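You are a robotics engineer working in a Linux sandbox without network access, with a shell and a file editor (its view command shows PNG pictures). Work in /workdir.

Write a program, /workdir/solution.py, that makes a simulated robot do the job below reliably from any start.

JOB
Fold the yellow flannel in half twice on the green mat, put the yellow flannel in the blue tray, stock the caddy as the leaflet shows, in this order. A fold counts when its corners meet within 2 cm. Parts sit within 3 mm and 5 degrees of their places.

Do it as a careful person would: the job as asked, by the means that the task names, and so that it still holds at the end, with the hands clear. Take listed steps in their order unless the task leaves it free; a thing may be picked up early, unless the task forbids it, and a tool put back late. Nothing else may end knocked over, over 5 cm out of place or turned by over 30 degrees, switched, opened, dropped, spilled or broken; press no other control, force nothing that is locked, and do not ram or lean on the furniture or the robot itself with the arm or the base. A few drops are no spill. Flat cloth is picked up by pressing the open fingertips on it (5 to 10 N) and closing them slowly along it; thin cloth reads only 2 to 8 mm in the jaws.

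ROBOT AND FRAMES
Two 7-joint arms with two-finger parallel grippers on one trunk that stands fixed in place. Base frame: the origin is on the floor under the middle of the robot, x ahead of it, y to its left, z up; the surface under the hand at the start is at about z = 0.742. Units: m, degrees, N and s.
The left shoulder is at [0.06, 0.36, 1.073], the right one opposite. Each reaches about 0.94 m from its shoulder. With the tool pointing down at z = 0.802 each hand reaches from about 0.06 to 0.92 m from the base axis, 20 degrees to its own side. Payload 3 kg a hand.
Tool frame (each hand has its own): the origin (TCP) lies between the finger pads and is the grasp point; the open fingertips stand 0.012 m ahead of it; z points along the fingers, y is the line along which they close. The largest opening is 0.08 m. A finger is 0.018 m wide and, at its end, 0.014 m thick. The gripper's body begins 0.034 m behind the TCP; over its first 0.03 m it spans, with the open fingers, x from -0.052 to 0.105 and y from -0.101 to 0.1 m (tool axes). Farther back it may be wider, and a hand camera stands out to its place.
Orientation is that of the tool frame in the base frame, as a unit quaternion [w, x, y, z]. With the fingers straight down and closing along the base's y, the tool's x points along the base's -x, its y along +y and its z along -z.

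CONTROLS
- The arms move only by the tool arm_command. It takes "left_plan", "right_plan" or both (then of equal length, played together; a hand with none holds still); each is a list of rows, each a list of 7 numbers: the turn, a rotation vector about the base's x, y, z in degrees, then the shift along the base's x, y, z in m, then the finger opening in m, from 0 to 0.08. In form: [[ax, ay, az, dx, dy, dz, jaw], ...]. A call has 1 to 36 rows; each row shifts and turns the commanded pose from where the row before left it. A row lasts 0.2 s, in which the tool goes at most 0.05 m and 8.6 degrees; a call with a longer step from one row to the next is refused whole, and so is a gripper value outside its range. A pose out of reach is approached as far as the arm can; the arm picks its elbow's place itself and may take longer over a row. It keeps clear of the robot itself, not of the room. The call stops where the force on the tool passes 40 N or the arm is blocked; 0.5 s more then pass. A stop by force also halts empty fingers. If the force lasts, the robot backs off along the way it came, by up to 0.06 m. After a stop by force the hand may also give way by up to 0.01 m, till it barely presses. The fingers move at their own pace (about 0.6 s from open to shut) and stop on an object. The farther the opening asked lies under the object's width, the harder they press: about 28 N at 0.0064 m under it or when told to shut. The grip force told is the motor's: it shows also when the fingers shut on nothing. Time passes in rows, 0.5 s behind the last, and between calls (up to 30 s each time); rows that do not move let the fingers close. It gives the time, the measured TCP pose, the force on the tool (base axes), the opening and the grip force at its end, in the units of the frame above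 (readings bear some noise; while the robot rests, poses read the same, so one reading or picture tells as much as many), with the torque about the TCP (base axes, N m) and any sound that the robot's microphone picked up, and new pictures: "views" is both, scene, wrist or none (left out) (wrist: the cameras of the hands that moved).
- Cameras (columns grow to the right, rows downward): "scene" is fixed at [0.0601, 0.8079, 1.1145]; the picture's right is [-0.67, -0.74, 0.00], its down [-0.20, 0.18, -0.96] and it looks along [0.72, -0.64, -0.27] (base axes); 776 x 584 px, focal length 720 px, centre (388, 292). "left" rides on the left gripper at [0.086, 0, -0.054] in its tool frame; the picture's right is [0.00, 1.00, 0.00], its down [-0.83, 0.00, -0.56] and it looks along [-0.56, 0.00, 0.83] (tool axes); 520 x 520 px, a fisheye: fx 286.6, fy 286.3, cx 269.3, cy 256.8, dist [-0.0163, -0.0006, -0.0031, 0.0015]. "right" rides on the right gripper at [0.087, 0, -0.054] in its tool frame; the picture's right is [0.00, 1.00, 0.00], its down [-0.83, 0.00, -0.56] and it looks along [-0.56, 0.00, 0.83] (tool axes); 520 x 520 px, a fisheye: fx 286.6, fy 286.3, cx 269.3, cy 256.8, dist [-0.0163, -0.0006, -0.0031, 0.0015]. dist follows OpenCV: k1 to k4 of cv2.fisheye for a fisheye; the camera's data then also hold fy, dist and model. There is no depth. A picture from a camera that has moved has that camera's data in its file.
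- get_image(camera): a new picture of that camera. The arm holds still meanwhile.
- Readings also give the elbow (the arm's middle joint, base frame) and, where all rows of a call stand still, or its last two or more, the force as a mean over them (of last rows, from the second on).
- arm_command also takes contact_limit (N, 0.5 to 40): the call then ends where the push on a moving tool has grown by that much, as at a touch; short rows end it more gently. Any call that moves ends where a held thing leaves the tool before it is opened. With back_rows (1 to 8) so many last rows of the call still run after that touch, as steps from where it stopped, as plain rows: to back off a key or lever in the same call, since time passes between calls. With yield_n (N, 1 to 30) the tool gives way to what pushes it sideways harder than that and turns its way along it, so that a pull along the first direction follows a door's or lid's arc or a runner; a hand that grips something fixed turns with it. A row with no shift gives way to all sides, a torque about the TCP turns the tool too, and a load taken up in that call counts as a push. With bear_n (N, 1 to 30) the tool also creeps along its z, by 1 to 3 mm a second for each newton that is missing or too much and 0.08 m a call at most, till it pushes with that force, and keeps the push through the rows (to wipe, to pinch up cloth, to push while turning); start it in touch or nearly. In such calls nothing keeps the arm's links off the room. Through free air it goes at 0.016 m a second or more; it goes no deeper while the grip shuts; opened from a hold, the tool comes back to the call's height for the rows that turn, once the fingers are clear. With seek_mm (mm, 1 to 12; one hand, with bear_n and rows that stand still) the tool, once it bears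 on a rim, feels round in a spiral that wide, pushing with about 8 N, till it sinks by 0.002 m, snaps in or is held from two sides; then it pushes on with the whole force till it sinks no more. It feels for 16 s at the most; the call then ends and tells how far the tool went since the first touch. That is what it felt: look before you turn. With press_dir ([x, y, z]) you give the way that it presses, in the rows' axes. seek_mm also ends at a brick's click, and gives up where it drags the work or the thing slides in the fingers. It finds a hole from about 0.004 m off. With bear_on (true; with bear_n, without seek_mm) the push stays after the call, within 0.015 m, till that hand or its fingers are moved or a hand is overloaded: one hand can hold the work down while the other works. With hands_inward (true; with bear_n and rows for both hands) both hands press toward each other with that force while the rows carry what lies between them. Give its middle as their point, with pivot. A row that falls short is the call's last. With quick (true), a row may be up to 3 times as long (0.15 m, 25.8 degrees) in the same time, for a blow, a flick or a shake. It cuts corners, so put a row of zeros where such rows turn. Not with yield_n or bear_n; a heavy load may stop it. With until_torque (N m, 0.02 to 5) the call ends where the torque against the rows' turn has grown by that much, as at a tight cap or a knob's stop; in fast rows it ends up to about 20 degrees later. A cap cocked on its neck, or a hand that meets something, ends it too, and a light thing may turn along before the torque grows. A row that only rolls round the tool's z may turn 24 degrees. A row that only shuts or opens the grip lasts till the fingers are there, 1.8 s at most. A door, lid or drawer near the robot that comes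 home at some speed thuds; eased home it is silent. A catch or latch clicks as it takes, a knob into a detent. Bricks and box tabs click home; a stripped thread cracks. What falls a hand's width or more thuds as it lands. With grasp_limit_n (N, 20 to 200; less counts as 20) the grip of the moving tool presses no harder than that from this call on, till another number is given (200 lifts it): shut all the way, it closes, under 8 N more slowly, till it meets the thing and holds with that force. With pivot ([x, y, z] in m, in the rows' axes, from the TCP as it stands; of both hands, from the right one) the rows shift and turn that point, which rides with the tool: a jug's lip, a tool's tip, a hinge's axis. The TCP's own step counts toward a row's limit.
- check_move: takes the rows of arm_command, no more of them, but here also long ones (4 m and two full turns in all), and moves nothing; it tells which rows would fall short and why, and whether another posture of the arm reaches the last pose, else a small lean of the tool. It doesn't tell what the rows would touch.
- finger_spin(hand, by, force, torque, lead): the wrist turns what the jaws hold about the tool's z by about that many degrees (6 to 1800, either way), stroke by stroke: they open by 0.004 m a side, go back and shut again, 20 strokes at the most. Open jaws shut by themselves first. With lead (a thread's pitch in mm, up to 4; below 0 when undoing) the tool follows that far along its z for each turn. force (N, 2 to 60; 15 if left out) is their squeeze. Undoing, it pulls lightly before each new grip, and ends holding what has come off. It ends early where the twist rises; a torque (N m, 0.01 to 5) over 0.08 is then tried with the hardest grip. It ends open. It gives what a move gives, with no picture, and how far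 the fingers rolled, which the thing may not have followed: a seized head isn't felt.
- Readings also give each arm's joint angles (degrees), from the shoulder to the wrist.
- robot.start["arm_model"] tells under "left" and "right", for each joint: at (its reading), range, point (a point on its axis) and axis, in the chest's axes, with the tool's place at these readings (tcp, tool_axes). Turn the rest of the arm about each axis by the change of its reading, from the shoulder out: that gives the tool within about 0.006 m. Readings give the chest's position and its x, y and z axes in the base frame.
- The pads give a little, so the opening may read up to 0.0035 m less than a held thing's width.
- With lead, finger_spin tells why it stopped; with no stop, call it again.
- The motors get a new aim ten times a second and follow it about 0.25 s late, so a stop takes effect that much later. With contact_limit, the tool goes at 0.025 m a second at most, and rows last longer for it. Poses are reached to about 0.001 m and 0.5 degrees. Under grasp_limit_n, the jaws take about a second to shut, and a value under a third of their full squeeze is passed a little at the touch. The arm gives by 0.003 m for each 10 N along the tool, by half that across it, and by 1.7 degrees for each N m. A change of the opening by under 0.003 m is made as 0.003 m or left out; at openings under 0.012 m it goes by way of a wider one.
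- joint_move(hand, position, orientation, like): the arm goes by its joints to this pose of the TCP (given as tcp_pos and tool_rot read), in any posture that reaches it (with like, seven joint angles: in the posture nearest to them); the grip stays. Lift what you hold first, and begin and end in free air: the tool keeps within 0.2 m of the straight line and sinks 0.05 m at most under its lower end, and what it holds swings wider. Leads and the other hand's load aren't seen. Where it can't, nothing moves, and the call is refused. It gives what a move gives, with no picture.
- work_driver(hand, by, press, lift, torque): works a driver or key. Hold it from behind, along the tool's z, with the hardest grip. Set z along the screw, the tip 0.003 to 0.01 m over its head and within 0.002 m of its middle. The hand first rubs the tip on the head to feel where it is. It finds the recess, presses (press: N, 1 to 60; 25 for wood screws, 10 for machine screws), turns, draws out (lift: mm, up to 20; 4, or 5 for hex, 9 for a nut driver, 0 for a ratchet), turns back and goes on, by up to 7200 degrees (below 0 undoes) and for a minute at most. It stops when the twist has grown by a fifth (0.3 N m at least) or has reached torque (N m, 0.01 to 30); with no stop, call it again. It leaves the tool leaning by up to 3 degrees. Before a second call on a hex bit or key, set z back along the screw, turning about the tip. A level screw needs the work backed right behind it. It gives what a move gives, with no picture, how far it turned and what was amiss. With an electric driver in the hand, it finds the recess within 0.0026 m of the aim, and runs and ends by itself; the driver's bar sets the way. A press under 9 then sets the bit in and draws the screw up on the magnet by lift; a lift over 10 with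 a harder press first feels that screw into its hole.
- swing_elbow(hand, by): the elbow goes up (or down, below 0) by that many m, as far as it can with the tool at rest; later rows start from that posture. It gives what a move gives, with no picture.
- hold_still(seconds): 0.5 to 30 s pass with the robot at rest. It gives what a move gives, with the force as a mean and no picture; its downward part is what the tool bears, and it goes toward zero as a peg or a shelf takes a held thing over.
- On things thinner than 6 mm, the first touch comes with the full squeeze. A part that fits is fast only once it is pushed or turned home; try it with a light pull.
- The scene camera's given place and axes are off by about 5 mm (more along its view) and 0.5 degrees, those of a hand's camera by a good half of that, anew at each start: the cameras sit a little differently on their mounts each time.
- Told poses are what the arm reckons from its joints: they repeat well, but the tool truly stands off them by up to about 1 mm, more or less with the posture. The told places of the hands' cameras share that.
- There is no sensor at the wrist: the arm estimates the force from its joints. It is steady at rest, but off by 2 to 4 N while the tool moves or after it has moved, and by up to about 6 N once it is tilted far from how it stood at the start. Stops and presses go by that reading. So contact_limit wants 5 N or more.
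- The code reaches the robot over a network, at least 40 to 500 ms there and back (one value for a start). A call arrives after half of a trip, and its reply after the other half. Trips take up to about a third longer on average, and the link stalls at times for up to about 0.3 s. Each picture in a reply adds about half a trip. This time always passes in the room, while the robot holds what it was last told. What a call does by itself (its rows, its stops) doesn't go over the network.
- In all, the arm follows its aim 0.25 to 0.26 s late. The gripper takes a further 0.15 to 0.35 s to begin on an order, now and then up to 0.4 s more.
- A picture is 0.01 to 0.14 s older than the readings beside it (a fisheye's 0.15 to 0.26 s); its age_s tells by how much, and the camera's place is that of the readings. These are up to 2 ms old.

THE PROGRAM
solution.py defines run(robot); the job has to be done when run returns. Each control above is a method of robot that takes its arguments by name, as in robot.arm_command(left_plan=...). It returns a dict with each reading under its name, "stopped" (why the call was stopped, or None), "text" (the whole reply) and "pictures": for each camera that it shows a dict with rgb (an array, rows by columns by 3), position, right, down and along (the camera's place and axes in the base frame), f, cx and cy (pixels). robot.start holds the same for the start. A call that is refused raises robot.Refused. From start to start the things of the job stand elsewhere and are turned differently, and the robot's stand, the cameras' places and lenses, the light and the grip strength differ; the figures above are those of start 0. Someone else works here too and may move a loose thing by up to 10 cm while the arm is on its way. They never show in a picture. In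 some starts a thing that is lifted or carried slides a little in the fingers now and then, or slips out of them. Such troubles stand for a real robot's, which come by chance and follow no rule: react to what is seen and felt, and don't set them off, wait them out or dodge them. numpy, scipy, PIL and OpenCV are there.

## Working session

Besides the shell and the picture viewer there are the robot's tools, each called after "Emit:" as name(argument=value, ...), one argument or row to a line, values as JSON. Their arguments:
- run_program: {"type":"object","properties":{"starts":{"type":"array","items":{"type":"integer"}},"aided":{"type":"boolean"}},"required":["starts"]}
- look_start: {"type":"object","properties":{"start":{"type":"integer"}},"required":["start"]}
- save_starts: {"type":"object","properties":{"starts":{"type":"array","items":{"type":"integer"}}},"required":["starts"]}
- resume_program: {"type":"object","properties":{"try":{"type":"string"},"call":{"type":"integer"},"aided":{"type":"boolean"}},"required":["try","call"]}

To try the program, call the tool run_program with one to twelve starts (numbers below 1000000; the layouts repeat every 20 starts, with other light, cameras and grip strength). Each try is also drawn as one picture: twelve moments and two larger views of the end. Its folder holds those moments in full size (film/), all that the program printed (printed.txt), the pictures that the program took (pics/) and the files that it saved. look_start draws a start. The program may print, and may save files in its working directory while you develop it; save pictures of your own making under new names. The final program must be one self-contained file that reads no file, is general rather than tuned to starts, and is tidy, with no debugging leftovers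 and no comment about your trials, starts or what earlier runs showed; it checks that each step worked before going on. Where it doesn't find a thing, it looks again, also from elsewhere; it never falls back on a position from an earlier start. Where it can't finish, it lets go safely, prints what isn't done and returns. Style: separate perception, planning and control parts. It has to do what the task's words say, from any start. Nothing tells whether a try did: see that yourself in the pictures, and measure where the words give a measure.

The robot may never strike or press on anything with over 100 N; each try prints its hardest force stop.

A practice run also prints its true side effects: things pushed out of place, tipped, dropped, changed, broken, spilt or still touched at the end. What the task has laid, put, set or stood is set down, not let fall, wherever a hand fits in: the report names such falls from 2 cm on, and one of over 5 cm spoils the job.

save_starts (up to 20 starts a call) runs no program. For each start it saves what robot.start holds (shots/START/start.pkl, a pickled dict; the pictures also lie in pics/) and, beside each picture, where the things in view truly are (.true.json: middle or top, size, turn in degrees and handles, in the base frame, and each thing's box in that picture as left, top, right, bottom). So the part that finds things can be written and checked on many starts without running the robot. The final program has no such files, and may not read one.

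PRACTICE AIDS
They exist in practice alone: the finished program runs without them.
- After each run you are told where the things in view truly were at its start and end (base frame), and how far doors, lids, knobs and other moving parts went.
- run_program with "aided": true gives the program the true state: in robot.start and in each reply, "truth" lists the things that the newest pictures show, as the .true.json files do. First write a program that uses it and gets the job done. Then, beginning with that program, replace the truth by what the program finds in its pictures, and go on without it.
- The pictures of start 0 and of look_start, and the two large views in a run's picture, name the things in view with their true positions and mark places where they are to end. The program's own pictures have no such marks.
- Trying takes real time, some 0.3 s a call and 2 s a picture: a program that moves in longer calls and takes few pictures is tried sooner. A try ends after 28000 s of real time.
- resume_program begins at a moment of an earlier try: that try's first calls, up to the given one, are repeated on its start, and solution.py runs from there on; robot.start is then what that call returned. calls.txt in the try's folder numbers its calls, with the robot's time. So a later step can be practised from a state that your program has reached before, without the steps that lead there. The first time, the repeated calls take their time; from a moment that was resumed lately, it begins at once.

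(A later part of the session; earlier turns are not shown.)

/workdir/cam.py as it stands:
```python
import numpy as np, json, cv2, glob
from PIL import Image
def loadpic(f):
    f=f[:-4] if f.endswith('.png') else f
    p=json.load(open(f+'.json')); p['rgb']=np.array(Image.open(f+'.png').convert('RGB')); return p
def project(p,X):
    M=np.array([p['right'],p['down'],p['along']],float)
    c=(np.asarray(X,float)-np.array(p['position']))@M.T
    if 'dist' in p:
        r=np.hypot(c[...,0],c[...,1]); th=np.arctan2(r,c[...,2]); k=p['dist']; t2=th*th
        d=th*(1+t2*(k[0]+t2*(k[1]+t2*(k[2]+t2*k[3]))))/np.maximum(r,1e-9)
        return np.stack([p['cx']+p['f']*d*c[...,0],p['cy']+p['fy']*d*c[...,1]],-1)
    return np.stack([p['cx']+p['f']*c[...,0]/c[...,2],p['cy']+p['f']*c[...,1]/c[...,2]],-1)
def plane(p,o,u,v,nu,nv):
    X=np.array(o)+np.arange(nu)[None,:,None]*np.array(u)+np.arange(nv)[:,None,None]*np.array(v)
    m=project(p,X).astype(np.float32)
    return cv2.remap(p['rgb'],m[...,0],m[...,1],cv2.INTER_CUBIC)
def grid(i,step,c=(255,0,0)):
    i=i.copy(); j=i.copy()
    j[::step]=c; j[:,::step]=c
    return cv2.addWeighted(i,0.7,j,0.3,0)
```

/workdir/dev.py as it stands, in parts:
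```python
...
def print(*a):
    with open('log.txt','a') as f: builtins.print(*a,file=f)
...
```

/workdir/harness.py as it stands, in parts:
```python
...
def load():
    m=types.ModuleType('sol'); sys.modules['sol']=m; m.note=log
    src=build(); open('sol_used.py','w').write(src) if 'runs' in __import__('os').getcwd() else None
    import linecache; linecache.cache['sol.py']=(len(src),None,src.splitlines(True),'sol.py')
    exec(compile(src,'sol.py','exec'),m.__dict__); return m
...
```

```bash
cd /workdir; cat src/b_see.py
```

```text
# ======================================================================================
# Perception: cameras and colours
# ======================================================================================

SHARP_EDGE = 0.5        # of the root of brightness, for each pixel


class View:
    """A picture with its camera, white-balanced and held as brightness and two log colour ratios."""

    def __init__(self, picture):
        self.rgb = np.asarray(picture["rgb"])
        self.position = np.array(picture["position"], float)
        told = np.array([picture["right"], picture["down"], picture["along"]], float)
        self.axes = Rotation.from_matrix(told).as_matrix()
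        self.focal = np.array([picture["f"], picture.get("fy", picture["f"])], float)
        self.centre = np.array([picture["cx"], picture["cy"]], float)
        self.dist = np.array(picture["dist"], float) if "dist" in picture else None
        self.image = self._balanced(self.rgb)
        self.free = self._open_field()

    @staticmethod
    def _balanced(rgb):
        image = rgb.astype(np.float32) + 2
        light, red, blue = colour_ratios(cv2.blur(image, (5, 5))[40:330:4, 60:-60:4])
        grey = (np.abs(red) < 0.16) & (np.abs(blue + 0.03) < 0.2) & (light > 25) & (light < 130)
        if grey.sum() > 150:
            image *= np.exp([-np.median(red[grey]), 0, -np.median(blue[grey])]).astype(np.float32)
        return image

    def remounted(self, mount):
        """The same view from a camera that sits off its told place: a turn and a shift in its own axes."""
        view = copy.copy(self)
        view.position = self.position + mount[3:] @ self.axes
        view.axes = Rotation.from_rotvec(mount[:3], degrees=True).as_matrix().T @ self.axes
        return view

    def sample(self, points):
        """The colours at points in space."""
        pixels = self.project(points)
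        return np.stack([ndimage.map_coordinates(self.image[..., k], [pixels[..., 1], pixels[..., 0]], order=1,
                                                 mode="nearest") for k in range(3)], -1)

    @cached_property
    def _slopes(self):
        smooth = cv2.GaussianBlur(np.sqrt(self.image), (0, 0), 0.7)
        return np.stack(np.gradient(smooth, axis=(1, 0)), -1).reshape(*smooth.shape[:2], 6)

    def slopes(self, pixels):
        """How fast each colour changes at pixels, to the right and downward."""
        return np.stack([ndimage.map_coordinates(self._slopes[..., k], [pixels[..., 1], pixels[..., 0]], order=1, mode="nearest")
                         for k in range(6)], -1).reshape(*pixels.shape[:-1], 3, 2)

    @cached_property
    def edge_maps(self):
        """For eight directions of its normal, how clear an edge there is near each pixel, from 0 to 1."""
        slopes = self._slopes.reshape(*self.rgb.shape, 2)
        return np.array([cv2.GaussianBlur(cv2.dilate(np.clip(np.linalg.norm(slopes @ heading(22.5 * k), axis=-1) / SHARP_EDGE - 0.3, 0, 1),
                                                     disc(1)), (0, 0), 1.0) for k in range(8)])

    def project(self, points):
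        local = (np.asarray(points, float) - self.position) @ self.axes.T
        if self.dist is None:
            return self.centre + self.focal * local[..., :2] / np.maximum(local[..., 2:], 1e-6)
        radius = np.maximum(np.hypot(local[..., 0], local[..., 1]), 1e-9)
        return self.centre + self.focal * local[..., :2] * (self._bent(np.arctan2(radius, local[..., 2])) / radius)[..., None]

    def _bent(self, theta):
        t2, k = theta * theta, self.dist
        return theta * (1 + t2 * (k[0] + t2 * (k[1] + t2 * (k[2] + t2 * k[3]))))

    def rays(self, pixels):
        flat = (np.asarray(pixels, float) - self.centre) / self.focal
        if self.dist is None:
            local = np.concatenate([flat, np.ones_like(flat[..., :1])], -1)
            return local / np.linalg.norm(local, axis=-1, keepdims=True) @ self.axes
        bent = np.maximum(np.linalg.norm(flat, axis=-1, keepdims=True), 1e-9)
        theta = bent
        for _ in range(4):
            theta = theta * bent / self._bent(theta)
        return np.concatenate([flat / bent * np.sin(theta), np.cos(theta)], -1) @ self.axes

    def on_plane(self, pixels, z):
        rays = self.rays(pixels)
        return self.position + rays * (z - self.position[2]) / np.minimum(rays[..., 2:], -1e-6)

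    def _open_field(self):
        """Which pixels lie in the lens's circle and clear of the hand's own body."""
        dv, du = np.indices(self.rgb.shape[:2]) - self.centre[::-1, None, None]
        free = (np.hypot(du, dv) < 290) & (dv < 175 - 0.0009 * du ** 2)
        return np.pad(free[2:-2, 2:-2], 2).astype(np.uint8)

    def cover(self, corners):
        """Rule out the pixels behind a convex thing that rides in front of the camera."""
        cv2.fillConvexPoly(self.free, cv2.convexHull(np.round(self.project(corners)).astype(np.int32)), 0)

    def cells(self, pixels):
        """The rows and columns nearest to pixels."""
        return tuple(np.clip(np.round(pixels[..., k]).astype(int), 0, self.rgb.shape[1 - k] - 1) for k in (1, 0))

    def shows(self, pixels):
        return self.free[self.cells(pixels)] > 0


def colour_ratios(image):
    """Brightness, log(red / green) and log(blue / green)."""
    return image.mean(-1), np.log(image[..., 0] / image[..., 1]), np.log(image[..., 2] / image[..., 1])


COLOURS = {
    "yellow": lambda light, red, blue: (red > -0.08) & (red < 0.42) & (blue < -0.32 - 1.3 * np.maximum(red, 0)),
    "warm": lambda light, red, blue: (red > -0.05) & (blue < -0.2 + 0.5 * np.maximum(red, 0)),
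    "wood": lambda light, red, blue: (red > 0.1) & (red < 0.5) & (blue < -1.4 * red) & (blue > -0.25 - 1.6 * red),
    "orange": lambda light, red, blue: (red > 0.4) & (blue < -0.7 * red) & (blue > -1.6 * red),
    "red": lambda light, red, blue: (red > 0.45) & (blue > -0.55 * red),
    "blue": lambda light, red, blue: (red < -0.15) & (blue > 0.25),
    "green": lambda light, red, blue: (red < -0.17) & (blue < -0.08),
}


class Plan:
    """A view redrawn as seen from straight above, true to scale at the height z."""

    def __init__(self, view, low, high, z, step=0.001):
        self.low, self.step = np.asarray(low, float), step
        shape = np.round((np.asarray(high) - self.low) / step).astype(int)
        grid = self.low + step * np.moveaxis(np.indices(shape), 0, -1)
        pixels = view.project(np.dstack([grid, np.full(shape, z)])).astype(np.float32)
        self.seen = view.shows(pixels)
        self.image = cv2.remap(view.image, pixels[..., 0], pixels[..., 1], cv2.INTER_LINEAR,
                               borderMode=cv2.BORDER_REPLICATE)
        self.ratios = colour_ratios(cv2.GaussianBlur(self.image, (0, 0), 0.0008 / step))

    def colour(self, name):
        return COLOURS[name](*self.ratios) & self.seen & (self.ratios[0] > 12)

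    def places(self, cells):
        return self.low + self.step * np.asarray(cells, float)

    def sample(self, grid, places):
        cells = (np.asarray(places) - self.low) / self.step
        return ndimage.map_coordinates(grid.astype(np.float32), np.moveaxis(cells, -1, 0), order=1, cval=0.0)

    def outline(self, mask):
        """The anticlockwise outline of a mask's largest patch, in even steps."""
        contours, _ = cv2.findContours(mask.astype(np.uint8), cv2.RETR_EXTERNAL, cv2.CHAIN_APPROX_NONE)
        points = self.places(max(contours, key=cv2.contourArea)[:, 0, ::-1])
        if cv2.contourArea(points.astype(np.float32), oriented=True) < 0:
            points = points[::-1]
        points = ndimage.gaussian_filter1d(points, 1.0, axis=0, mode="wrap")
        walked = np.concatenate([[0], np.cumsum(np.linalg.norm(np.diff(points, axis=0), axis=1))])
        even = np.arange(0, walked[-1], 0.001)
        return np.column_stack([np.interp(even, walked, points[:, k]) for k in (0, 1)])


def softened(errors):
    """Residuals whose squares grow only linearly beyond 1, so that outliers count little."""
    return np.sign(errors) * np.sqrt(2 * (np.sqrt(1 + errors ** 2) - 1))


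def largest(mask):
    labels, count = ndimage.label(mask)
    if count == 0:
        return mask
    return labels == 1 + np.argmax(np.bincount(labels.ravel())[1:])


def disc(radius):
    return cv2.getStructuringElement(cv2.MORPH_ELLIPSE, (2 * radius + 1, 2 * radius + 1))


def opened(mask, radius):
    return cv2.morphologyEx(mask.astype(np.uint8), cv2.MORPH_OPEN, disc(radius)) > 0


def closed(mask, radius):
    return cv2.morphologyEx(mask.astype(np.uint8), cv2.MORPH_CLOSE, disc(radius)) > 0


def grown(mask, radius):
    return cv2.dilate(mask.astype(np.uint8), disc(radius)) > 0


@dataclass(frozen=True, eq=False)
class Rectangle:
    middle: np.ndarray
    size: np.ndarray        # along the axis at yaw, and across it
    yaw: float

    @staticmethod
    def around(points):
        """The smallest rectangle round some points, with its yaw within 45 degrees of x."""
        middle, size, yaw = cv2.minAreaRect((np.asarray(points) * 1000).astype(np.float32))
        swapped = round((yaw - wrap(yaw, 90)) / 90) % 2
        return Rectangle(np.array(middle) / 1000, np.array(size[::-1] if swapped else size) / 1000, wrap(yaw, 90))

    def place(self, along, across):
        return self.middle + turn2d(self.yaw) @ [along, across]

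    def local(self, places):
        return (np.asarray(places) - self.middle) @ turn2d(self.yaw)

    def outside_by(self, places):
        """How far places lie outside the rectangle; below 0 inside."""
        return (np.abs(self.local(places)) - self.size / 2).max(-1)

    @property
    def corners(self):
        return np.array([self.place(*(self.size / 2 * s)) for s in ((-1, -1), (1, -1), (1, 1), (-1, 1))])


def find_mat(view):
    """The green mat's rectangle, or None unless the view shows all of it."""
    plan = Plan(view, (0.35, -0.75), (1.2, 0.65), MAT_Z, 0.002)
    patch = largest(opened(plan.colour("green"), 5))
    if patch.sum() * plan.step ** 2 < 0.06:
        return None
    mat = Rectangle.around(plan.places(np.argwhere(patch)))
    return mat if np.all(mat.size > 0.36) and np.all(mat.size < 0.48) else None


def mat_shows(view, place):
    """Whether the mat, in light or shade, is what the view shows at a place."""
    _, red, _ = colour_ratios(Plan(view, place - 0.003, place + 0.003, MAT_Z).image)
    note("mat shows", np.median(red))
    return np.median(red) < -0.05


MAT_SIZE = np.array([0.41, 0.42])
MOUNT_SPREAD = np.array([0.25, 0.25, 0.25, 0.0022, 0.0022, 0.004])      # how far off a hand's camera may sit
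POSE_SPREAD = np.array([0.07, 0.07, 0.07, 0.0006, 0.0006, 0.0006])      # and the hand from its told pose
TRAY_SIDE, TRAY_TOP = 0.225, BENCH_Z + 0.03
SIDES = np.array([[1.0, 0.0], [0.0, 1.0], [-1.0, 0.0], [0.0, -1.0]])    # a rectangle's outward normals


def find_tray(view):
    """The blue tray's rim, or None unless the view shows about all of it."""
    plan = Plan(view, (0.35, -0.95), (1.2, 0.4), TRAY_TOP, 0.002)
    patch = largest(closed(opened(plan.colour("blue"), 2), 5))
    if patch.sum() * plan.step ** 2 < 0.008:
        return None
    tray = Rectangle.around(plan.places(np.argwhere(patch)))
    return tray if np.all(np.abs(tray.size - TRAY_SIDE) < 0.05) else None


def mat_edges(view, mat):
    """For each side of the mat that shows: its normal, the pixels on it, and its height."""
    found, across = [], np.linspace(-0.012, 0.012, 49)
    for normal in SIDES:
        along = np.arange(-0.17, 0.17, 0.006)
        edge = normal * mat.size / 2 + along[:, None] * left_of(normal)
        z = BENCH_Z if mat.local(view.position[:2]) @ normal > mat.size @ np.abs(normal) / 2 else MAT_Z
        flat = mat.middle + (edge[:, None] + across[:, None] * normal) @ turn2d(mat.yaw).T
        points = np.dstack([flat, np.full(flat.shape[:2], z)])
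        colours = view.sample(points)
        green = colours[..., 1] - colours[..., 0]
        inner, outer = green[:, :10].mean(1, keepdims=True), green[:, -10:].mean(1, keepdims=True)
        share = (green - outer) / np.maximum(inner - outer, 1)
        crossing = across[10] + (share[:, 10:-10].sum(1) - 0.5) * (across[1] - across[0])
        light, red, blue = colour_ratios(colours[:, -10:].mean(1))
        good = (view.shows(view.project(points)).all(1) & COLOURS["green"](*colour_ratios(colours[:, :10].mean(1)))
                & (np.abs(red) < 0.14) & (np.abs(blue) < 0.2) & (share[:, :10].std(1) < 0.1) & (share[:, -10:].std(1) < 0.1)
                & (np.abs(share - 0.5).max(1) < 0.8) & (np.linalg.norm(points[:, 24] - view.position, axis=1) < 0.55))
        if good.sum() >= 8:
            on_edge = points[:, 24] + crossing[:, None] * at(turn2d(mat.yaw) @ normal, 0)
            found.append((normal, view.project(on_edge[good]), z))
    return found


def calibrate(views, mat):
    """How each hand's camera sits on its mount, and where the mat truly lies, from views (hand -> list) of it."""
    shots = [(hand, view) for hand in views for view in views[hand]]

    def unpack(values):
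        offsets = values[3:].reshape(-1, 6)
        mounts = dict(zip(views, offsets[:len(views)] * MOUNT_SPREAD))
        fitted = [view.remounted(mounts[hand] + own * POSE_SPREAD) for (hand, view), own in zip(shots, offsets[len(views):])]
        return mounts, fitted, Rectangle(mat.middle + values[:2] / 1000, MAT_SIZE, mat.yaw + values[2] / 10)

    def misfit(values):
        _, fitted, guess = unpack(values)
        errors = [values[3:]]
        for view, edges in zip(fitted, measured):
            for normal, pixels, z in edges:
                places = view.on_plane(pixels, z)
                off = guess.local(places[:, :2]) @ normal - guess.size @ np.abs(normal) / 2
                errors.append(softened(off / (0.0025 * np.linalg.norm(places - view.position, axis=1))))
        return np.concatenate(errors)

    values = np.zeros(3 + 6 * (len(views) + len(shots)))
    for _ in range(3):
        _, fitted, guess = unpack(values)
        measured = [mat_edges(view, guess) for view in fitted]
        values = optimize.least_squares(misfit, values, method="lm", max_nfev=5 * len(values)).x
    mounts, _, mat = unpack(values)
    return mounts, mat


# ======================================================================================
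# Perception: the flannel
# ======================================================================================

FLANNEL_SIDE = 0.317     # of its silhouette
FLANNEL_Z = MAT_Z + 0.002


@dataclass(frozen=True, eq=False)
class Corner:
    """A corner of an outline, with the directions of its two edges and how far they run straight."""
    tip: np.ndarray
    ahead: np.ndarray       # anticlockwise along the outline
    back: np.ndarray
    run_ahead: float
    run_back: float

    @property
    def angle(self):
        return float(np.degrees(np.arccos(np.clip(self.ahead @ self.back, -1, 1))))

    @property
    def inward(self):
        return unit(self.ahead + self.back)

    @property
    def square(self):
        return abs(self.angle - 90) < 14 and min(self.run_ahead, self.run_back) > 0.035


class Flannel:
    """The flannel's silhouette on the bench, as one view shows it."""

    def __init__(self, view, middle, z=FLANNEL_Z):
        self.view = view
        self.plan = plan = Plan(view, middle - (0.32, 0.52), middle + (0.32, 0.36), z)
        core = largest(closed(opened(plan.colour("yellow"), 2), 9))
        self.mask = ndimage.binary_fill_holes(largest(opened(plan.colour("warm") & grown(core, 6), 1)))
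        self.area = self.mask.sum() * plan.step ** 2
        if self.area < 0.001:
            raise Trouble("the flannel is not in view")
        self.outline = plan.outline(self.mask)
        self.middle = plan.places(np.argwhere(self.mask).mean(0))
        self.depth = (ndimage.distance_transform_edt(self.mask) - ndimage.distance_transform_edt(~self.mask)) * plan.step

    def inside_by(self, places):
        return self.plan.sample(self.depth + 1, places) - 1

    def farthest(self, direction):
        return self.outline[np.argmax(self.outline @ direction)]

    def corners(self):
        """The outline's sharp convex corners."""
        line, reach = self.outline, 18
        ahead, back = np.roll(line, -reach, 0) - line, np.roll(line, reach, 0) - line
        inner = np.degrees(np.arctan2(ahead[:, 0] * back[:, 1] - ahead[:, 1] * back[:, 0], (ahead * back).sum(1))) % 360
        peaks = np.flatnonzero((inner == ndimage.minimum_filter1d(inner, 2 * reach + 1, mode="wrap")) & (inner < 135))
        return [self._corner_at(index) for index in peaks]

    def _corner_at(self, index):
        edges = []
        for way in (1, -1):
            points = self.outline[(index + way * np.arange(4, 300)) % len(self.outline)]
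            start = points[:28].mean(0)
            direction = unit(points[18:28].mean(0) - points[:10].mean(0))
            off = np.abs((points - start) @ left_of(direction)) > 0.002 + 0.1 * np.abs((points - start) @ direction)
            edges.append((start, direction, 0.004 + 0.001 * (np.argmax(off) if off.any() else len(off))))
        (p, u, run_u), (q, v, run_v) = edges
        tip = self.outline[index]
        if abs(u @ left_of(v)) > 0.5:
            meeting = p + u * ((q - p) @ left_of(v)) / (u @ left_of(v))
            tip = meeting if np.linalg.norm(meeting - tip) < 0.006 else tip
        return Corner(tip, u, v, run_u, run_v)

    def outer_corner(self, direction):
        """The square corner that stands out farthest in this direction, or None."""
        direction = unit(direction)
        found = [c for c in self.corners() if c.square and c.inward @ direction < -0.5
                 and (self.farthest(direction) - c.tip) @ direction < 0.025]
        return max(found, key=lambda c: c.tip @ direction, default=None)

    def reach(self, start, direction, half_width=0.008):
        """How far the silhouette extends from start in a direction, within a narrow band."""
        offsets = self.outline - start
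        band = np.abs(offsets @ left_of(direction)) < half_width
        return float((offsets[band] @ direction).max()) if band.any() else 0.0

    def spread_sheet(self):
        """The flannel's square if it lies open from its near edge to well past its middle, else None."""
        left, right = self.outer_corner([-1, 1]), self.outer_corner([-1, -1])
        if left is None or right is None:
            return None
        side, across = np.linalg.norm(left.tip - right.tip), unit(left.tip - right.tip)
        sheet = Rectangle((left.tip + right.tip) / 2 - FLANNEL_SIDE / 2 * left_of(across), np.array([FLANNEL_SIDE, side]),
                          angle_of(across) - 90)
        depths, asides = np.arange(0.0, 0.205, 0.01) - FLANNEL_SIDE / 2, np.linspace(-side / 2, side / 2, 25)
        rim = ([sheet.place(depth, way * side / 2) for depth in depths for way in (-1, 1)]
               + [sheet.place(depths[0], aside) for aside in asides])
        gaps = self.inside_by(np.array(rim))
        note("sheet", side, sheet.yaw, gaps.min(), gaps.max(), left.tip, right.tip)
        if abs(side - FLANNEL_SIDE) < 0.012 and abs(sheet.yaw) < 15 and gaps.min() > -0.011 and gaps.max() < 0.008:
            return sheet
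        return None

    def box(self):
        return Rectangle.around(self.outline)

    def is_folded(self, times, slack=0.0):
        """Whether the silhouette is the full rectangle of a flannel folded once or twice, with no layer standing out."""
        box = self.box()
        sides = np.array([FLANNEL_SIDE / 2, FLANNEL_SIDE / times])
        over = np.sort(box.size) - sides
        note("box", box.size, box.yaw, self.area / sides.prod(), self.area / box.size.prod())
        return bool(np.all(over > -0.008 - slack) and np.all(over < 0.02 + slack) and self.area > (0.95 - 8 * slack) * sides.prod())

    def lies_in(self, tray):
        """Whether all of the flannel shows within the tray's rim."""
        pixels = self.view.project(np.column_stack([self.outline, np.full(len(self.outline), FLANNEL_Z)]))
        note("inside", tray.outside_by(self.view.on_plane(pixels, TRAY_TOP)[:, :2]).max())
        return tray.outside_by(self.view.on_plane(pixels, TRAY_TOP)[:, :2]).max() < 0
```

```bash
cd /workdir; grep -n "sank blue" runs/061_start123/log.txt; awk '/STAGE sank white/{f=1} f' runs/061_start123/log.txt | cut -c1-230 | head -70
```

```text
414:STAGE sank blue bar 0.0147
428:STAGE sank blue bar 0.015
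457:STAGE sank blue bar 0.0153
STAGE sank white bar 0.0001
[200] stock_next>insert>release t=300.5 r=1   l:[0.8189, 0.1217, 0.8007] F[1.6, -1.1, 0.3] T[0.06, 0.08, 0.0] w0.0299 g0.0
[201] release>move>head_for t=301.9 r=1   l:[0.8187, 0.1222, 0.8607] F[2.1, -1.4, -1.4] T[0.01, 0.2, -0.02] w0.0299 g0.0
[202] insert>look>wait t=303.0 r=1 {'seconds': 0.5} 
[203] stock_next>insert>look t= r=1 {'camera': 'left'}  [[0.724, -0.105, 0.743], [0.807, -0.16, 0.743], [0.736, -0.298, 0.748], [0.801, -0.217, 0.789]] 0.19
refit caddy 0.8114 [0.8098, 0.1571, 0.7403] 15.5744 0.0695
seated white bar 1.0 [-0.0006, -0.0008, 0.0009]
[204] stock_next>choose>possible t= r=1  
chose 0.8176 left -89.4148 [0.0, 0.0] -74.4256 [-0.0379, -0.0583]
[205] travel>move>head_for t=307.9 r=5   l:[0.6181, 0.2703, 0.8487] F[1.1, -1.3, 1.4] T[0.1, -0.01, -0.04] w0.0496 g0.2
[206] take>look>wait t=309.0 r=1 {'seconds': 0.5} 
[207] stock_next>take>look t= r=2 {'camera': 'left'}  [[0.724, -0.105, 0.743], [0.807, -0.16, 0.743], [0.736, -0.298, 0.748], [0.801, -0.217, 0.789]] 0.19
refit blue bar 0.9778 [0.6185, 0.2701, 0.7404] 0.0866 0.0
check caddy 0.9765
check blue bar 0.9889
[208] take>move>head_for t=310.6 r=2   l:[0.6186, 0.2693, 0.8126] F[0.6, -1.0, -0.3] T[0.03, 0.13, 0.07] w0.0496 g0.1
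[209] stock_next>take>lower t=312.6 r=3 {'contact_limit': 7}  l:[0.6189, 0.2702, 0.788] F[0.8, -1.3, 1.0] T[0.04, -0.09, -0.09] w0.0496 g0.1
[210] stock_next>take>grip t=314.4 r=4   l:[0.6188, 0.2702, 0.788] F[0.7, -1.1, 0.8] T[0.11, -0.05, -0.01] w0.0357 g28.0
[211] carry>move>head_for t=318.6 r=11   l:[0.7561, 0.1042, 0.8296] F[1.4, -2.0, -1.0] T[0.1, 0.11, -0.13] w0.0357 g28.4
[212] line_up>look>wait t=319.7 r=3 {'seconds': 0.5} 
[213] insert>line_up>look t= r=2 {'camera': 'left'}  [[0.724, -0.105, 0.743], [0.807, -0.16, 0.743], [0.736, -0.298, 0.748], [0.801, -0.217, 0.789]] 0.19
held blue bar 0.76 [-0.0004, 0.0011, 0.0002] 0.0716
refit caddy 0.8313 [0.8099, 0.1567, 0.7399] 15.6062 0.671
off [-0.0013, 0.0001, -0.0006] [0.0, 0.0, 0.1551]
[214] line_up>move>head_for t=320.8 r=2   l:[0.7546, 0.1042, 0.8282] F[1.7, -0.9, 0.0] T[0.02, 0.1, 0.12] w0.0357 g28.3
[215] line_up>look>wait t=321.9 r=2 {'seconds': 0.5} 
[216] insert>line_up>look t= r=2 {'camera': 'left'}  [[0.724, -0.105, 0.743], [0.807, -0.16, 0.743], [0.736, -0.298, 0.748], [0.801, -0.217, 0.789]] 0.19
held blue bar 0.74 [-0.0003, 0.0008, 0.0002] 0.1064
refit caddy 0.8811 [0.8098, 0.1565, 0.7398] 15.6435 1.0555
off [0.0001, -0.0002, 0.0004] [0.0, 0.0, 0.1923]
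[217] stock_next>insert>lower t=324.1 r=3 {'contact_limit': 7} STOP stopped in row 6 (left hand): the force on the tool changed by as much as was asked; the c l:[0.7554, 0.1045, 0.8144] F[1.4, -2.1, 0.7] T[0.08, 0.12, 0.05] w0.035
STAGE sank blue bar 0.0147
[218] insert>move>head_for t=325.1 r=1   l:[0.7539, 0.1044, 0.828] F[2.4, -1.5, -0.8] T[0.1, 0.0, -0.02] w0.035 g27.9
[219] line_up>look>wait t=326.1 r=1 {'seconds': 0.5} 
[220] insert>line_up>look t= r=1 {'camera': 'left'}  [[0.724, -0.105, 0.743], [0.807, -0.16, 0.743], [0.736, -0.298, 0.748], [0.801, -0.217, 0.789]] 0.19
held blue bar 0.58 [0.0004, 0.0002, -0.0001] 0.0898
refit caddy 0.8724 [0.8096, 0.1565, 0.7397] 15.5872 1.1511
off [0.0007, -0.0005, 0.0002] [0.0, 0.0, 0.136]
[221] line_up>move>head_for t=327.4 r=1   l:[0.7549, 0.104, 0.8285] F[1.4, -1.5, 0.1] T[0.14, 0.07, -0.04] w0.035 g28.4
[222] line_up>look>wait t=328.4 r=1 {'seconds': 0.5} 
[223] insert>line_up>look t= r=2 {'camera': 'left'}  [[0.724, -0.105, 0.743], [0.807, -0.16, 0.743], [0.736, -0.298, 0.748], [0.801, -0.217, 0.789]] 0.19
held blue bar 0.66 [0.0004, 0.0004, -0.0002] 0.0758
refit caddy 0.8893 [0.8099, 0.1567, 0.7397] 15.6152 1.167
off [-0.0003, -0.0, -0.0004] [-0.0, -0.0, -0.317]
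[224] stock_next>insert>lower t=330.7 r=2 {'contact_limit': 7} STOP stopped in row 6 (left hand): the force on the tool changed by as much as was asked; the c l:[0.7555, 0.1039, 0.8143] F[1.8, -0.8, -0.1] T[-0.01, 0.13, -0.04] w0.
STAGE sank blue bar 0.015
[225] insert>move>head_for t=331.7 r=1   l:[0.7553, 0.1042, 0.8281] F[1.3, -1.9, -1.2] T[0.15, 0.14, -0.14] w0.035 g27.0
[226] line_up>look>wait t=332.7 r=1 {'seconds': 0.5} 
[227] insert>line_up>look t= r=1 {'camera': 'left'}  [[0.724, -0.105, 0.743], [0.807, -0.16, 0.743], [0.736, -0.298, 0.748], [0.801, -0.217, 0.789]] 0.19
held blue bar 0.6 [-0.0, -0.0003, -0.0002] 0.1619
refit caddy 0.8898 [0.8097, 0.1566, 0.7398] 15.5874 1.1814
off [-0.0006, -0.0, 0.0004] [-0.0, -0.0, -0.3446]
[228] line_up>move>head_for t=334.0 r=1   l:[0.7544, 0.1035, 0.8289] F[2.7, -2.1, -1.9] T[0.27, 0.25, -0.06] w0.035 g27.9
[229] line_up>look>wait t=335.0 r=1 {'seconds': 0.5} 
[230] insert>line_up>look t= r=2 {'camera': 'left'}  [[0.724, -0.105, 0.743], [0.807, -0.16, 0.743], [0.736, -0.298, 0.748], [0.801, -0.217, 0.789]] 0.19
held blue bar 0.68 [-0.0002, 0.0, 0.0001] 0.1388
refit caddy 0.8683 [0.8098, 0.1565, 0.7396] 15.5917 1.1618
off [0.0001, 0.0006, -0.0004] [0.0, 0.0, 0.1412]
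[231] line_up>move>head_for t=336.2 r=1   l:[0.7545, 0.1047, 0.8285] F[2.3, -2.0, -0.5] T[0.17, 0.12, 0.01] w0.035 g27.7
[232] line_up>look>wait t=337.3 r=2 {'seconds': 0.5} 
[233] insert>line_up>look t= r=1 {'camera': 'left'}  [[0.724, -0.105, 0.743], [0.807, -0.16, 0.743], [0.736, -0.298, 0.748], [0.801, -0.217, 0.789]] 0.19
held blue bar 0.62 [0.0001, -0.0002, -0.0] 0.2442
refit caddy 0.8898 [0.8095, 0.1566, 0.7396] 15.5796 1.1758
off [-0.0, -0.0007, -0.0002] [0.0, 0.0, 0.1291]
[234] line_up>move>head_for t=338.5 r=1   l:[0.7544, 0.1035, 0.8279] F[2.3, -1.8, -0.2] T[0.12, 0.15, -0.08] w0.035 g28.0
[235] line_up>look>wait t=339.6 r=1 {'seconds': 0.5} 
[236] insert>line_up>look t= r=1 {'camera': 'left'}  [[0.724, -0.105, 0.743], [0.807, -0.16, 0.743], [0.736, -0.298, 0.748], [0.801, -0.217, 0.789]] 0.19
held blue bar 0.68 [-0.0, -0.0003, -0.0003] 0.2192
refit caddy 0.8765 [0.8094, 0.1567, 0.7397] 15.5713 1.1929
off [0.0001, 0.0007, -0.0] [0.0, 0.0, 0.121]
```

```bash
cd /workdir; cat ds.py t_v.py sc.py t_s.py; python3 -c "
import json,glob
f=sorted(glob.glob('runs/061_start130/c*_left.json'))[10]
d=json.load(open(f)); print(f,d.keys()); print(d['truth'][:3]); print(d['pose'])"
```

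```text
"""The caddy data set."""
import harness, glob, os, pickle, numpy as np, cv2
from cam import loadpic
from mont import mont, save
from scipy.spatial.transform import Rotation as R
m=harness.load(); m.note=lambda *a:None
STARTS=[0,3,5,7,8,9,11,12,13,14,17,18]
def cal(d):
    c=d+'/cal2.pkl'
    if not os.path.exists(c):
        views={h:[m.View(loadpic(f)) for f in np.array(sorted(glob.glob(f'{d}/c0*_{h}.png')))[[0,1,3] if '047' in d else [0,1,2]]] for h in m.HANDS}
        mounts,mat=m.calibrate(views,m.find_mat(views['right'][0])); pickle.dump((mounts,mat.middle,mat.yaw),open(c,'wb'))
    mo,c,y=pickle.load(open(c,'rb')); return mo,m.Rectangle(c,m.MAT_SIZE,y)
def view(d,n):
    f=glob.glob(f'{d}/c{n:03d}_*.png')[0]; h=f.split('_')[-1][:-4]; p=loadpic(f); v=m.View(p).remounted(cal(d)[0][h])
    q=p['pose'][h+'_tool_rot']; pose=m.Pose.from_rotation(p['pose'][h+'_tcp_pos'],R.from_quat([*q[1:],q[0]]),0)
    [v.cover(pose.pos+x.corners@pose.axes.T) for x in m.fingers_at(round(p['pose'][h+'_gripper_width'],3),0.0015).solids]; v.truth=p['truth']; v.pose=pose; return v
S={p.name:p for p in m.PARTS}
NAMES={'polish bottle':'bottle','large felt bob':'orange bob','small felt bob':'grey bob'}
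def truth(v):
    out={}
    for t in v.truth:
        if t['name'] in NAMES: sh=S[NAMES[t['name']]]
        elif t['name']=='compound bar':
            l,a,b=m.colour_ratios(v.sample(np.array([[*t['centre'][:2],0.79]]))[0]); sh=S[('red' if a>0.4 else 'blue' if b>0.25 else 'white')+' bar']
        elif t['name']=='polishing caddy': sh=m.CADDY
        else: continue
        out[sh.name]=m.Body.standing(sh,[*t['centre'][:2],t['foot_top_z'][0] if sh is not m.CADDY else t['centre'][2]-0.016],t['yaw'])
    return out
def overlay(v,bodies,k=2,others=(),box=None):
    i=cv2.resize(v.rgb,None,fx=k,fy=k,interpolation=cv2.INTER_CUBIC)
    for b in bodies:
        pl,_=b.edges_seen(v,[o for o in list(others)+list(bodies) if o is not b])
        for p in v.project(b.world(pl)): cv2.circle(i,tuple(int(round(x*4)) for x in (p+0.5)*k-0.5),3,(255,0,255),-1,cv2.LINE_AA,2)
    if box is not None:
        u,w=(v.project(box[0])*k).astype(int); h=box[1]*k; i=np.pad(i,((h,h),(h,h),(0,0)))[w:w+2*h,u:u+2*h]
    return i
from ds import *
import sys
ims=[]
for a in sys.argv[1:]:
    r,s,n=a.split(':'); d=glob.glob(f'runs/{r}_start{s}')[0]; F=[f for f in sorted(glob.glob(f'{d}/c*.png')) if int(os.path.basename(f)[1:].split('_')[0])<=int(n)]; f=max(F,key=lambda f:int(os.path.basename(f)[1:].split('_')[0]))
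    i=cv2.imread(f)[...,::-1].copy(); cv2.putText(i,s+' '+os.path.basename(f)[:-4],(5,20),0,0.6,(255,255,0),2); ims.append(i[:440])
save('v/a.png',mont(ims,3))
"""Caddy batch summary: stages, stops, mishaps."""
import sys,glob,re
pat=sys.argv[2] if len(sys.argv)>2 else 'STAGE (aside|shift)|mishap|STOP (?!touch|contact)|REFUSED|Error|Trouble'
for d in sorted(glob.glob(f'runs/{sys.argv[1]}*')):
    out=[]; n='0'
    for l in open(d+'/log.txt'):
        l=l.strip()
        if l.startswith('['):
            n=l[1:l.index(']')]
            if 'STOP' in l: l=f"{l.split()[1]} {l[l.index('STOP'):][:60]}"
            else: continue
        if re.search(pat,l): out.append(f'[{n}] '+re.sub(r'(\d\.\d{3})\d+',r'\1',l)[:int(sys.argv[3]) if len(sys.argv)>3 else 90].replace('STAGE ',''))
    print(d[9:],'|',' | '.join(out))
"""Re-run every survey of batch 060 from scratch (no tracking)."""
from ds import *
import time,sys,re
from multiprocessing import Pool
def one(a):
    d,ns,stocked=a; V=[view(d,n) for n in ns]; T=truth(V[0]); B=m.Bench(cal(d)[1]); out=[]; t=time.time(); sc={}
    m.note=lambda *a: sc.__setitem__(a[1],(a[0][:4],a[2]))
    if stocked:
        B.bodies[m.CADDY]=m.Body.standing(m.CADDY,(0.6,0.0,0.74)); B.stocked=set(m.PARTS[:stocked]); B.enter(B.bodies[m.CADDY])
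    B.survey(V,(m.CADDY,)+m.PARTS,0.55)
    for sh in (m.CADDY,)+m.PARTS:
        b=B.bodies.get(sh); tr=T.get(sh.name)
        e=min(np.linalg.norm(b.middle[:2]-t['centre'][:2]) for t in V[0].truth+V[1].truth if 'centre' in t)*1000 if b else -1
        out.append(f"{sh.name[:4]} {sc.get(sh.name,('',0))[1]:.2f}{'S' if sh in B.stocked else ''} {e:.0f}"+(f' T{b.tilt:.0f}' if b and b.tilt>2 else ''))
    return f'{d[9:]} {ns} {time.time()-t:.0f}s '+' | '.join(out)
if __name__=='__main__':
    jobs=[]
    for d in sorted(glob.glob('runs/060*')):
        L=open(d+'/log.txt').read().split('\n'); N=[int(l[1:l.index(']')]) for l in L if 'survey>look t' in l]; P=[(a,b) for a,b in zip(N,N[1:]) if b==a+3 and a-3 not in N]
        if d.endswith('103'): jobs+=[(d,P[0],0),(d,P[2],2)]
        elif d.endswith('113'): jobs+=[(d,P[0],0),(d,P[2],3),(d,P[-1],6)]
        elif d[-3:] in('102','112'): jobs+=[(d,P[0],0)]
        else: jobs+=[(d,P[0],0),(d,P[-1],6)]
    cv2.setNumThreads(1)
    for x in Pool(2).imap(one,jobs): print(x,flush=True)
runs/061_start130/c047_left.json dict_keys(['position', 'right', 'down', 'along', 'f', 'cx', 'cy', 'fy', 'dist', 'model', 'age_s', 'truth', 'pose'])
[{'name': 'yellow flannel', 'centre': [0.809, -0.165, 0.759], 'corners': [[0.768, -0.283, 0.743], [0.81, -0.314, 0.745], [0.841, -0.045, 0.745], [0.791, -0.049, 0.743]], 'top_z': 0.808, 'own_corners': [[0.791, -0.049, 0.743], [0.863, -0.125, 0.743], [0.768, -0.283, 0.743], [0.779, -0.192, 0.782]], 'lies_open': 0.26}, {'name': 'green mat', 'top': [0.758, -0.12, 0.742], 'size': [0.42, 0.41], 'yaw': -90.0}, {'name': 'tray', 'top': [0.728, -0.46, 0.744], 'size': [0.211, 0.211], 'yaw': -90.0}]
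{'left_tcp_pos': [0.7663, 0.3761, 0.8179], 'left_tool_rot': [0.003, -0.003, 1.0, 0.0], 'left_ft_force': [-0.1, -1.8, 0.0], 'left_mean force': [-0.07, -1.61, 0.0], 'left_torque': [0.14, -0.12, -0.16], 'left_gripper_width': 0.0287, 'left_gripper_force': 39.1, 'left_joint angles': [-3.7, 46.0, 2.9, 88.4, -2.9, 45.3, 0.6], 'left_elbow': [0.344, 0.3739, 1.2329]}
```

```bash
cd /workdir; python3 -c "
import json,glob
for n in (190,196,203,207,213,216,220,223,227,236,240,245,250,256):
  for f in glob.glob(f'runs/061_start123/c{n:03d}_left.json'):
    d=json.load(open(f)); print(n,d['pose']['left_tcp_pos'],d['pose']['left_tool_rot'])
    for t in d['truth']:
        if t['name'] in('polishing caddy',) or (t['name']=='compound bar' and t['centre'][0]<0.78): print('   ',t)
"; sed -n '/^\[237\]/,/^\[262\]/p' runs/061_start123/log.txt | cut -c1-330 | grep -v "look\|wait"
```

```text
203 [0.8187, 0.1219, 0.8611] [0.047, -0.136, 0.99, 0.001]
    {'name': 'polishing caddy', 'centre': [0.809, 0.157, 0.756], 'size': [0.2, 0.12, 0.032], 'yaw': 16.0, 'tilt': 0, 'foot_top_z': [0.74, 0.772]}
    {'name': 'compound bar', 'centre': [0.618, 0.27, 0.767], 'size': [0.036, 0.022, 0.055], 'yaw': 0.0, 'tilt': 0, 'foot_top_z': [0.74, 0.795]}
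207 [0.6182, 0.2705, 0.8487] [0.002, 0.705, 0.709, -0.001]
    {'name': 'polishing caddy', 'centre': [0.809, 0.157, 0.756], 'size': [0.2, 0.12, 0.032], 'yaw': 16.0, 'tilt': 0, 'foot_top_z': [0.74, 0.772]}
    {'name': 'compound bar', 'centre': [0.618, 0.27, 0.767], 'size': [0.036, 0.022, 0.055], 'yaw': 0.0, 'tilt': 0, 'foot_top_z': [0.74, 0.795]}
213 [0.756, 0.1044, 0.8294] [0.0, 0.605, 0.796, 0.002]
    {'name': 'polishing caddy', 'centre': [0.809, 0.157, 0.756], 'size': [0.2, 0.12, 0.032], 'yaw': 16.0, 'tilt': 0, 'foot_top_z': [0.74, 0.772]}
    {'name': 'compound bar', 'centre': [0.756, 0.104, 0.809], 'size': [0.036, 0.022, 0.055], 'yaw': 15.0, 'tilt': 0, 'foot_top_z': [0.781, 0.836]}
216 [0.7548, 0.1044, 0.8283] [0.0, 0.605, 0.796, 0.002]
    {'name': 'polishing caddy', 'centre': [0.809, 0.157, 0.756], 'size': [0.2, 0.12, 0.032], 'yaw': 16.0, 'tilt': 0, 'foot_top_z': [0.74, 0.772]}
    {'name': 'compound bar', 'centre': [0.755, 0.104, 0.808], 'size': [0.036, 0.022, 0.055], 'yaw': 15.0, 'tilt': 0, 'foot_top_z': [0.78, 0.835]}
220 [0.7539, 0.1044, 0.8282] [0.0, 0.605, 0.796, 0.002]
    {'name': 'polishing caddy', 'centre': [0.809, 0.157, 0.756], 'size': [0.2, 0.12, 0.032], 'yaw': 16.0, 'tilt': 0, 'foot_top_z': [0.74, 0.772]}
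    {'name': 'compound bar', 'centre': [0.754, 0.105, 0.793], 'size': [0.036, 0.022, 0.055], 'yaw': 15.0, 'tilt': 0, 'foot_top_z': [0.766, 0.821]}
223 [0.755, 0.104, 0.8287] [0.0, 0.602, 0.799, 0.002]
    {'name': 'polishing caddy', 'centre': [0.809, 0.157, 0.756], 'size': [0.2, 0.12, 0.032], 'yaw': 16.0, 'tilt': 0, 'foot_top_z': [0.74, 0.772]}
    {'name': 'compound bar', 'centre': [0.755, 0.104, 0.794], 'size': [0.036, 0.022, 0.055], 'yaw': 16.0, 'tilt': 0, 'foot_top_z': [0.766, 0.821]}
227 [0.7553, 0.1041, 0.8278] [0.0, 0.602, 0.799, 0.002]
    {'name': 'polishing caddy', 'centre': [0.809, 0.157, 0.756], 'size': [0.2, 0.12, 0.032], 'yaw': 16.0, 'tilt': 0, 'foot_top_z': [0.74, 0.772]}
    {'name': 'compound bar', 'centre': [0.755, 0.104, 0.793], 'size': [0.036, 0.022, 0.055], 'yaw': 16.0, 'tilt': 0, 'foot_top_z': [0.765, 0.82]}
236 [0.7544, 0.1035, 0.8281] [0.0, 0.605, 0.796, 0.002]
    {'name': 'polishing caddy', 'centre': [0.809, 0.157, 0.756], 'size': [0.2, 0.12, 0.032], 'yaw': 16.0, 'tilt': 0, 'foot_top_z': [0.74, 0.772]}
    {'name': 'compound bar', 'centre': [0.754, 0.103, 0.793], 'size': [0.036, 0.022, 0.055], 'yaw': 15.0, 'tilt': 0, 'foot_top_z': [0.766, 0.821]}
245 [0.5998, 0.1787, 1.0601] [0.002, 0.002, 1.0, 0.001]
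    {'name': 'polishing caddy', 'centre': [0.812, 0.158, 0.756], 'size': [0.2, 0.12, 0.032], 'yaw': 15.0, 'tilt': 0, 'foot_top_z': [0.74, 0.772]}
    {'name': 'compound bar', 'centre': [0.763, 0.108, 0.785], 'size': [0.036, 0.022, 0.055], 'yaw': 15.0, 'tilt': 50, 'foot_top_z': [0.754, 0.816]}
[237] line_up>move>head_for t=340.8 r=1   l:[0.7543, 0.105, 0.8279] F[1.3, -1.8, -0.4] T[0.04, 0.0, -0.08] w0.035 g28.3
[238] stock_next>insert>lower t=342.6 r=2 {'contact_limit': 7} STOP stopped in row 6 (left hand): the force on the tool changed by as much as was asked; the c l:[0.7557, 0.1047, 0.8142] F[1.2, -1.9, 0.4] T[0.2, 0.19, -0.04] w0.035 g28.1
[239] work>stock_next>insert t=359.8 r=41 {'bear_n': 9, 'seek_mm': 3, 'press_dir': [0.0, 0.0, -1.0]}  l:[0.7585, 0.1061, 0.8144] F[-0.5, 1.2, 6.3] T[-0.03, 0.01, 0.01] w0.035 g28.5
[240] stock_next>insert>lower t=360.9 r=3 {'contact_limit': 7} STOP stopped in row 2 (left hand): the force on the tool changed by as much as was asked; the c l:[0.7584, 0.1061, 0.8144] F[0.5, -1.5, 0.4] T[-0.04, -0.04, -0.02] w0.035 g28.1
STAGE sank blue bar 0.0153
[241] insert>move>head_for t=361.8 r=2   l:[0.7582, 0.1058, 0.8281] F[0.5, 0.3, -0.4] T[0.02, 0.08, -0.15] w0.035 g28.3
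mishap the blue bar does not go into its hole
[242] carry>move>head_for t=363.4 r=3  STOP stopped in row 5 (left hand): the held thing left the tool; the commanded pose is now the  l:[0.731, 0.1374, 0.9027] F[2.6, -2.0, -0.8] T[0.24, 0.27, 0.03] w0.0 g22.0
[243] travel>move>head_for t=366.4 r=4   l:[0.5997, 0.1787, 1.0603] F[1.2, -1.4, 0.8] T[0.17, 0.07, -0.04] w0.0796 g0.1
[246] travel>move>head_for t=369.7 r=3   l:[0.6801, 0.0804, 0.9997] F[3.1, -1.9, 0.1] T[0.12, 0.27, -0.02] w0.0796 g0.0
search caddy 0.8396 [0.8125, 0.158, 0.7562] 14.963 1.0242
seated red bar 0.9407 [-0.0003, -0.0004, -0.0007]
seated blue bar 0.6067 [0.0005, 0.0004, 0.006]
search blue bar 0.354 [0.7831, 0.1138, 0.7996] 15.1506 0.0
seated orange bob 0.8205 [0.0, -0.0008, -0.0012]
seated bottle 0.8095 [0.0002, -0.0009, 0.0005]
seated white bar 0.8571 [-0.0001, -0.001, -0.0002]
seated grey bob 0.9155 [0.0, -0.0, 0.0003]
[249] travel>move>head_for t=374.6 r=3   l:[0.7203, 0.2793, 0.9803] F[1.1, -0.8, -0.2] T[0.08, 0.02, 0.07] w0.0796 g0.0
seated blue bar 0.4899 [-0.0002, 0.0001, 0.0037]
search blue bar 0.5 [0.7535, 0.106, 0.7997] 14.9607 0.0
[252] travel>move>head_for t=379.8 r=6   l:[0.6199, -0.1199, 1.0198] F[1.5, -2.0, -0.1] T[0.25, 0.11, 0.0] w0.0796 g0.1
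seated blue bar 0.2566 [0.0001, -0.0004, 0.0005]
search blue bar 0.4317 [0.7726, 0.0786, 0.7581] 154.511 90.0
[255] travel>move>head_for t=385.8 r=3   l:[0.7404, 0.0303, 0.9796] F[1.7, -2.3, 0.1] T[0.24, 0.17, -0.01] w0.0796 g0.0
seated blue bar 0.3879 [-0.0011, -0.0002, -0.0003]
search blue bar 0.0
[258] travel>move>head_for t=393.1 r=5   l:[0.7602, 0.1294, 0.9602] F[1.4, -2.2, -0.9] T[0.05, 0.06, -0.09] w0.0796 g0.0
seated blue bar 0.437 [-0.0007, -0.0001, 0.0016]
search blue bar 0.26 [0.7927, -0.3658, 0.7695] 96.9729 0.0
[261] travel>move>head_for t=397.6 r=2   l:[0.6006, 0.1801, 1.0597] F[2.2, -1.5, -0.6] T[0.15, 0.09, -0.13] w0.0796 g0.1
```

```bash
cd /workdir; python3 t_v.py 061:123:216 061:123:246 061:123:252 061:126:150 061:126:160 061:126:170; grep -n "mishap\|STAGE\|search" runs/061_start126/log.txt | cut -c1-150 | head -70
```

```text
26:search caddy 0.9938 [0.8627, 0.4687, 0.7561] -60.8058 0.081
28:search red bar 0.9873 [0.5761, 0.3826, 0.7676] 177.3149 0.0
30:search blue bar 0.9951 [0.5934, 0.4534, 0.7675] 87.6238 0.0
32:search orange bob 0.9881 [0.6651, 0.4909, 0.7601] 0.0 0.0
34:search bottle 0.8427 [0.6733, 0.3474, 0.7765] 0.0 0.0
36:search white bar 0.8632 [0.6669, 0.411, 0.7676] 45.8631 0.0
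38:search grey bob 0.9614 [0.6536, 0.5756, 0.762] 0.0 0.0
41:STAGE aside bottle True
68:search caddy 0.9757 [0.8625, 0.4688, 0.7561] -60.8971 0.1477
70:search red bar 0.9809 [0.5759, 0.3828, 0.7676] 176.9939 0.0
72:search blue bar 0.9803 [0.5933, 0.4536, 0.7676] 87.9689 0.0
74:search orange bob 0.9802 [0.6649, 0.491, 0.7602] 0.0 0.0
76:search bottle 0.8131 [0.7599, 0.402, 0.7767] 40.0 0.0
78:search white bar 0.8419 [0.6667, 0.4112, 0.7677] 45.9739 0.0
80:search grey bob 0.913 [0.6535, 0.5756, 0.7621] 0.0 0.0
87:search caddy 0.9812 [0.8627, 0.4685, 0.7561] -60.9324 0.1962
89:search red bar 0.9809 [0.5761, 0.3826, 0.7677] 177.3413 0.0
91:search blue bar 1.0 [0.5935, 0.4533, 0.7676] 87.9671 0.0
93:search orange bob 0.9881 [0.6651, 0.4908, 0.7603] 0.0 0.0
95:search bottle 0.8408 [0.7599, 0.4018, 0.7767] 40.0 0.0
97:search white bar 0.8846 [0.6668, 0.411, 0.7678] 45.6179 0.0
99:search grey bob 0.9614 [0.6537, 0.5755, 0.7621] 0.0 0.0
127:STAGE sank grey bob 0.0002
161:STAGE sank orange bob 0.0003
192:STAGE sank bottle -0.0004
199:mishap the bottle does not sit in its place
206:search caddy 0.9005 [0.8619, 0.4684, 0.7563] -60.8506 0.1298
208:search red bar 0.9682 [0.5759, 0.3826, 0.7678] 177.1209 0.0
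210:search blue bar 0.9951 [0.5932, 0.4534, 0.7677] 87.6671 0.0
214:search white bar 0.8718 [0.6666, 0.411, 0.7679] 45.7206 0.0
241:STAGE sank red bar -0.0001
261:mishap stopped in row 11 (left hand): the held thing left the tool; the commanded pose is now the measured one
268:search caddy 0.874 [0.8614, 0.4685, 0.7565] -61.0329 0.1922
271:search blue bar 0.9852 [0.5935, 0.4535, 0.7677] 87.4973 0.0
275:search white bar 0.5152 [0.9312, 0.4269, 0.7675] 131.4275 0.0
281:search white bar 0.72 [0.528, 0.0531, 0.758] 165.8588 89.7033
286:search white bar 0.56 [0.9454, 0.4103, 0.7675] -8.1965 0.0
291:search white bar 0.6294 [0.7858, 0.448, 0.7511] 119.0871 90.0
296:search white bar 0.5897 [0.5304, -0.017, 0.751] -7.0195 90.6803
299:STAGE aside white bar True
304:mishap the white bar is not where it was
311:search caddy 0.8681 [0.8614, 0.4684, 0.7565] -60.9952 0.2495
314:search blue bar 1.0 [0.5934, 0.4534, 0.7678] 87.7747 0.0
318:search white bar 0.7903 [0.9212, 0.4184, 0.7674] 167.4524 0.0
320:STAGE aside white bar False
321:STAGE aside white bar False
324:STAGE aside blue bar True
340:STAGE aside white bar False
341:STAGE aside white bar False
342:mishap the hands find no room at the white bar
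349:search caddy 0.8784 [0.8614, 0.4683, 0.7566] -61.1372 0.2492
352:search blue bar 0.9274 [0.6185, 0.4518, 0.7679] 99.2058 0.0
356:search white bar 0.6234 [0.9204, 0.4172, 0.7674] 167.8291 0.0
362:search white bar 0.776 [0.528, 0.0613, 0.7675] 81.0381 4.8828
369:mishap the white bar is not where it was
376:search caddy 0.8788 [0.8612, 0.4684, 0.7566] -61.0695 0.2507
379:search blue bar 0.9103 [0.6183, 0.4519, 0.768] 99.3704 0.0
383:search white bar 0.5487 [0.936, 0.4354, 0.7675] 153.9768 0.0
389:search white bar 0.6006 [0.5368, -0.0095, 0.758] -18.5432 90.2212
394:search white bar 0.6731 [0.9444, 0.4135, 0.7675] -7.2713 0.0
399:search white bar 0.6235 [0.7859, 0.4481, 0.751] 118.8341 90.0
404:search white bar 0.6154 [0.5322, -0.0164, 0.751] -2.7858 91.3519
407:STAGE aside white bar True
412:mishap the white bar is not where it was
419:search caddy 0.8739 [0.8612, 0.4682, 0.7568] -61.0838 0.2423
422:search blue bar 0.8803 [0.6183, 0.4516, 0.7681] 98.3561 0.0
426:search white bar 0.7067 [0.9207, 0.4176, 0.7674] 167.8197 0.0
432:search white bar 0.5171 [0.5349, -0.0095, 0.758] -35.1417 90.7363
437:search white bar 0.5507 [0.953, 0.4168, 0.7675] 83.3131 0.0
442:search white bar 0.7541 [0.9685, 0.5107, 0.758] 94.5841 90.0
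```

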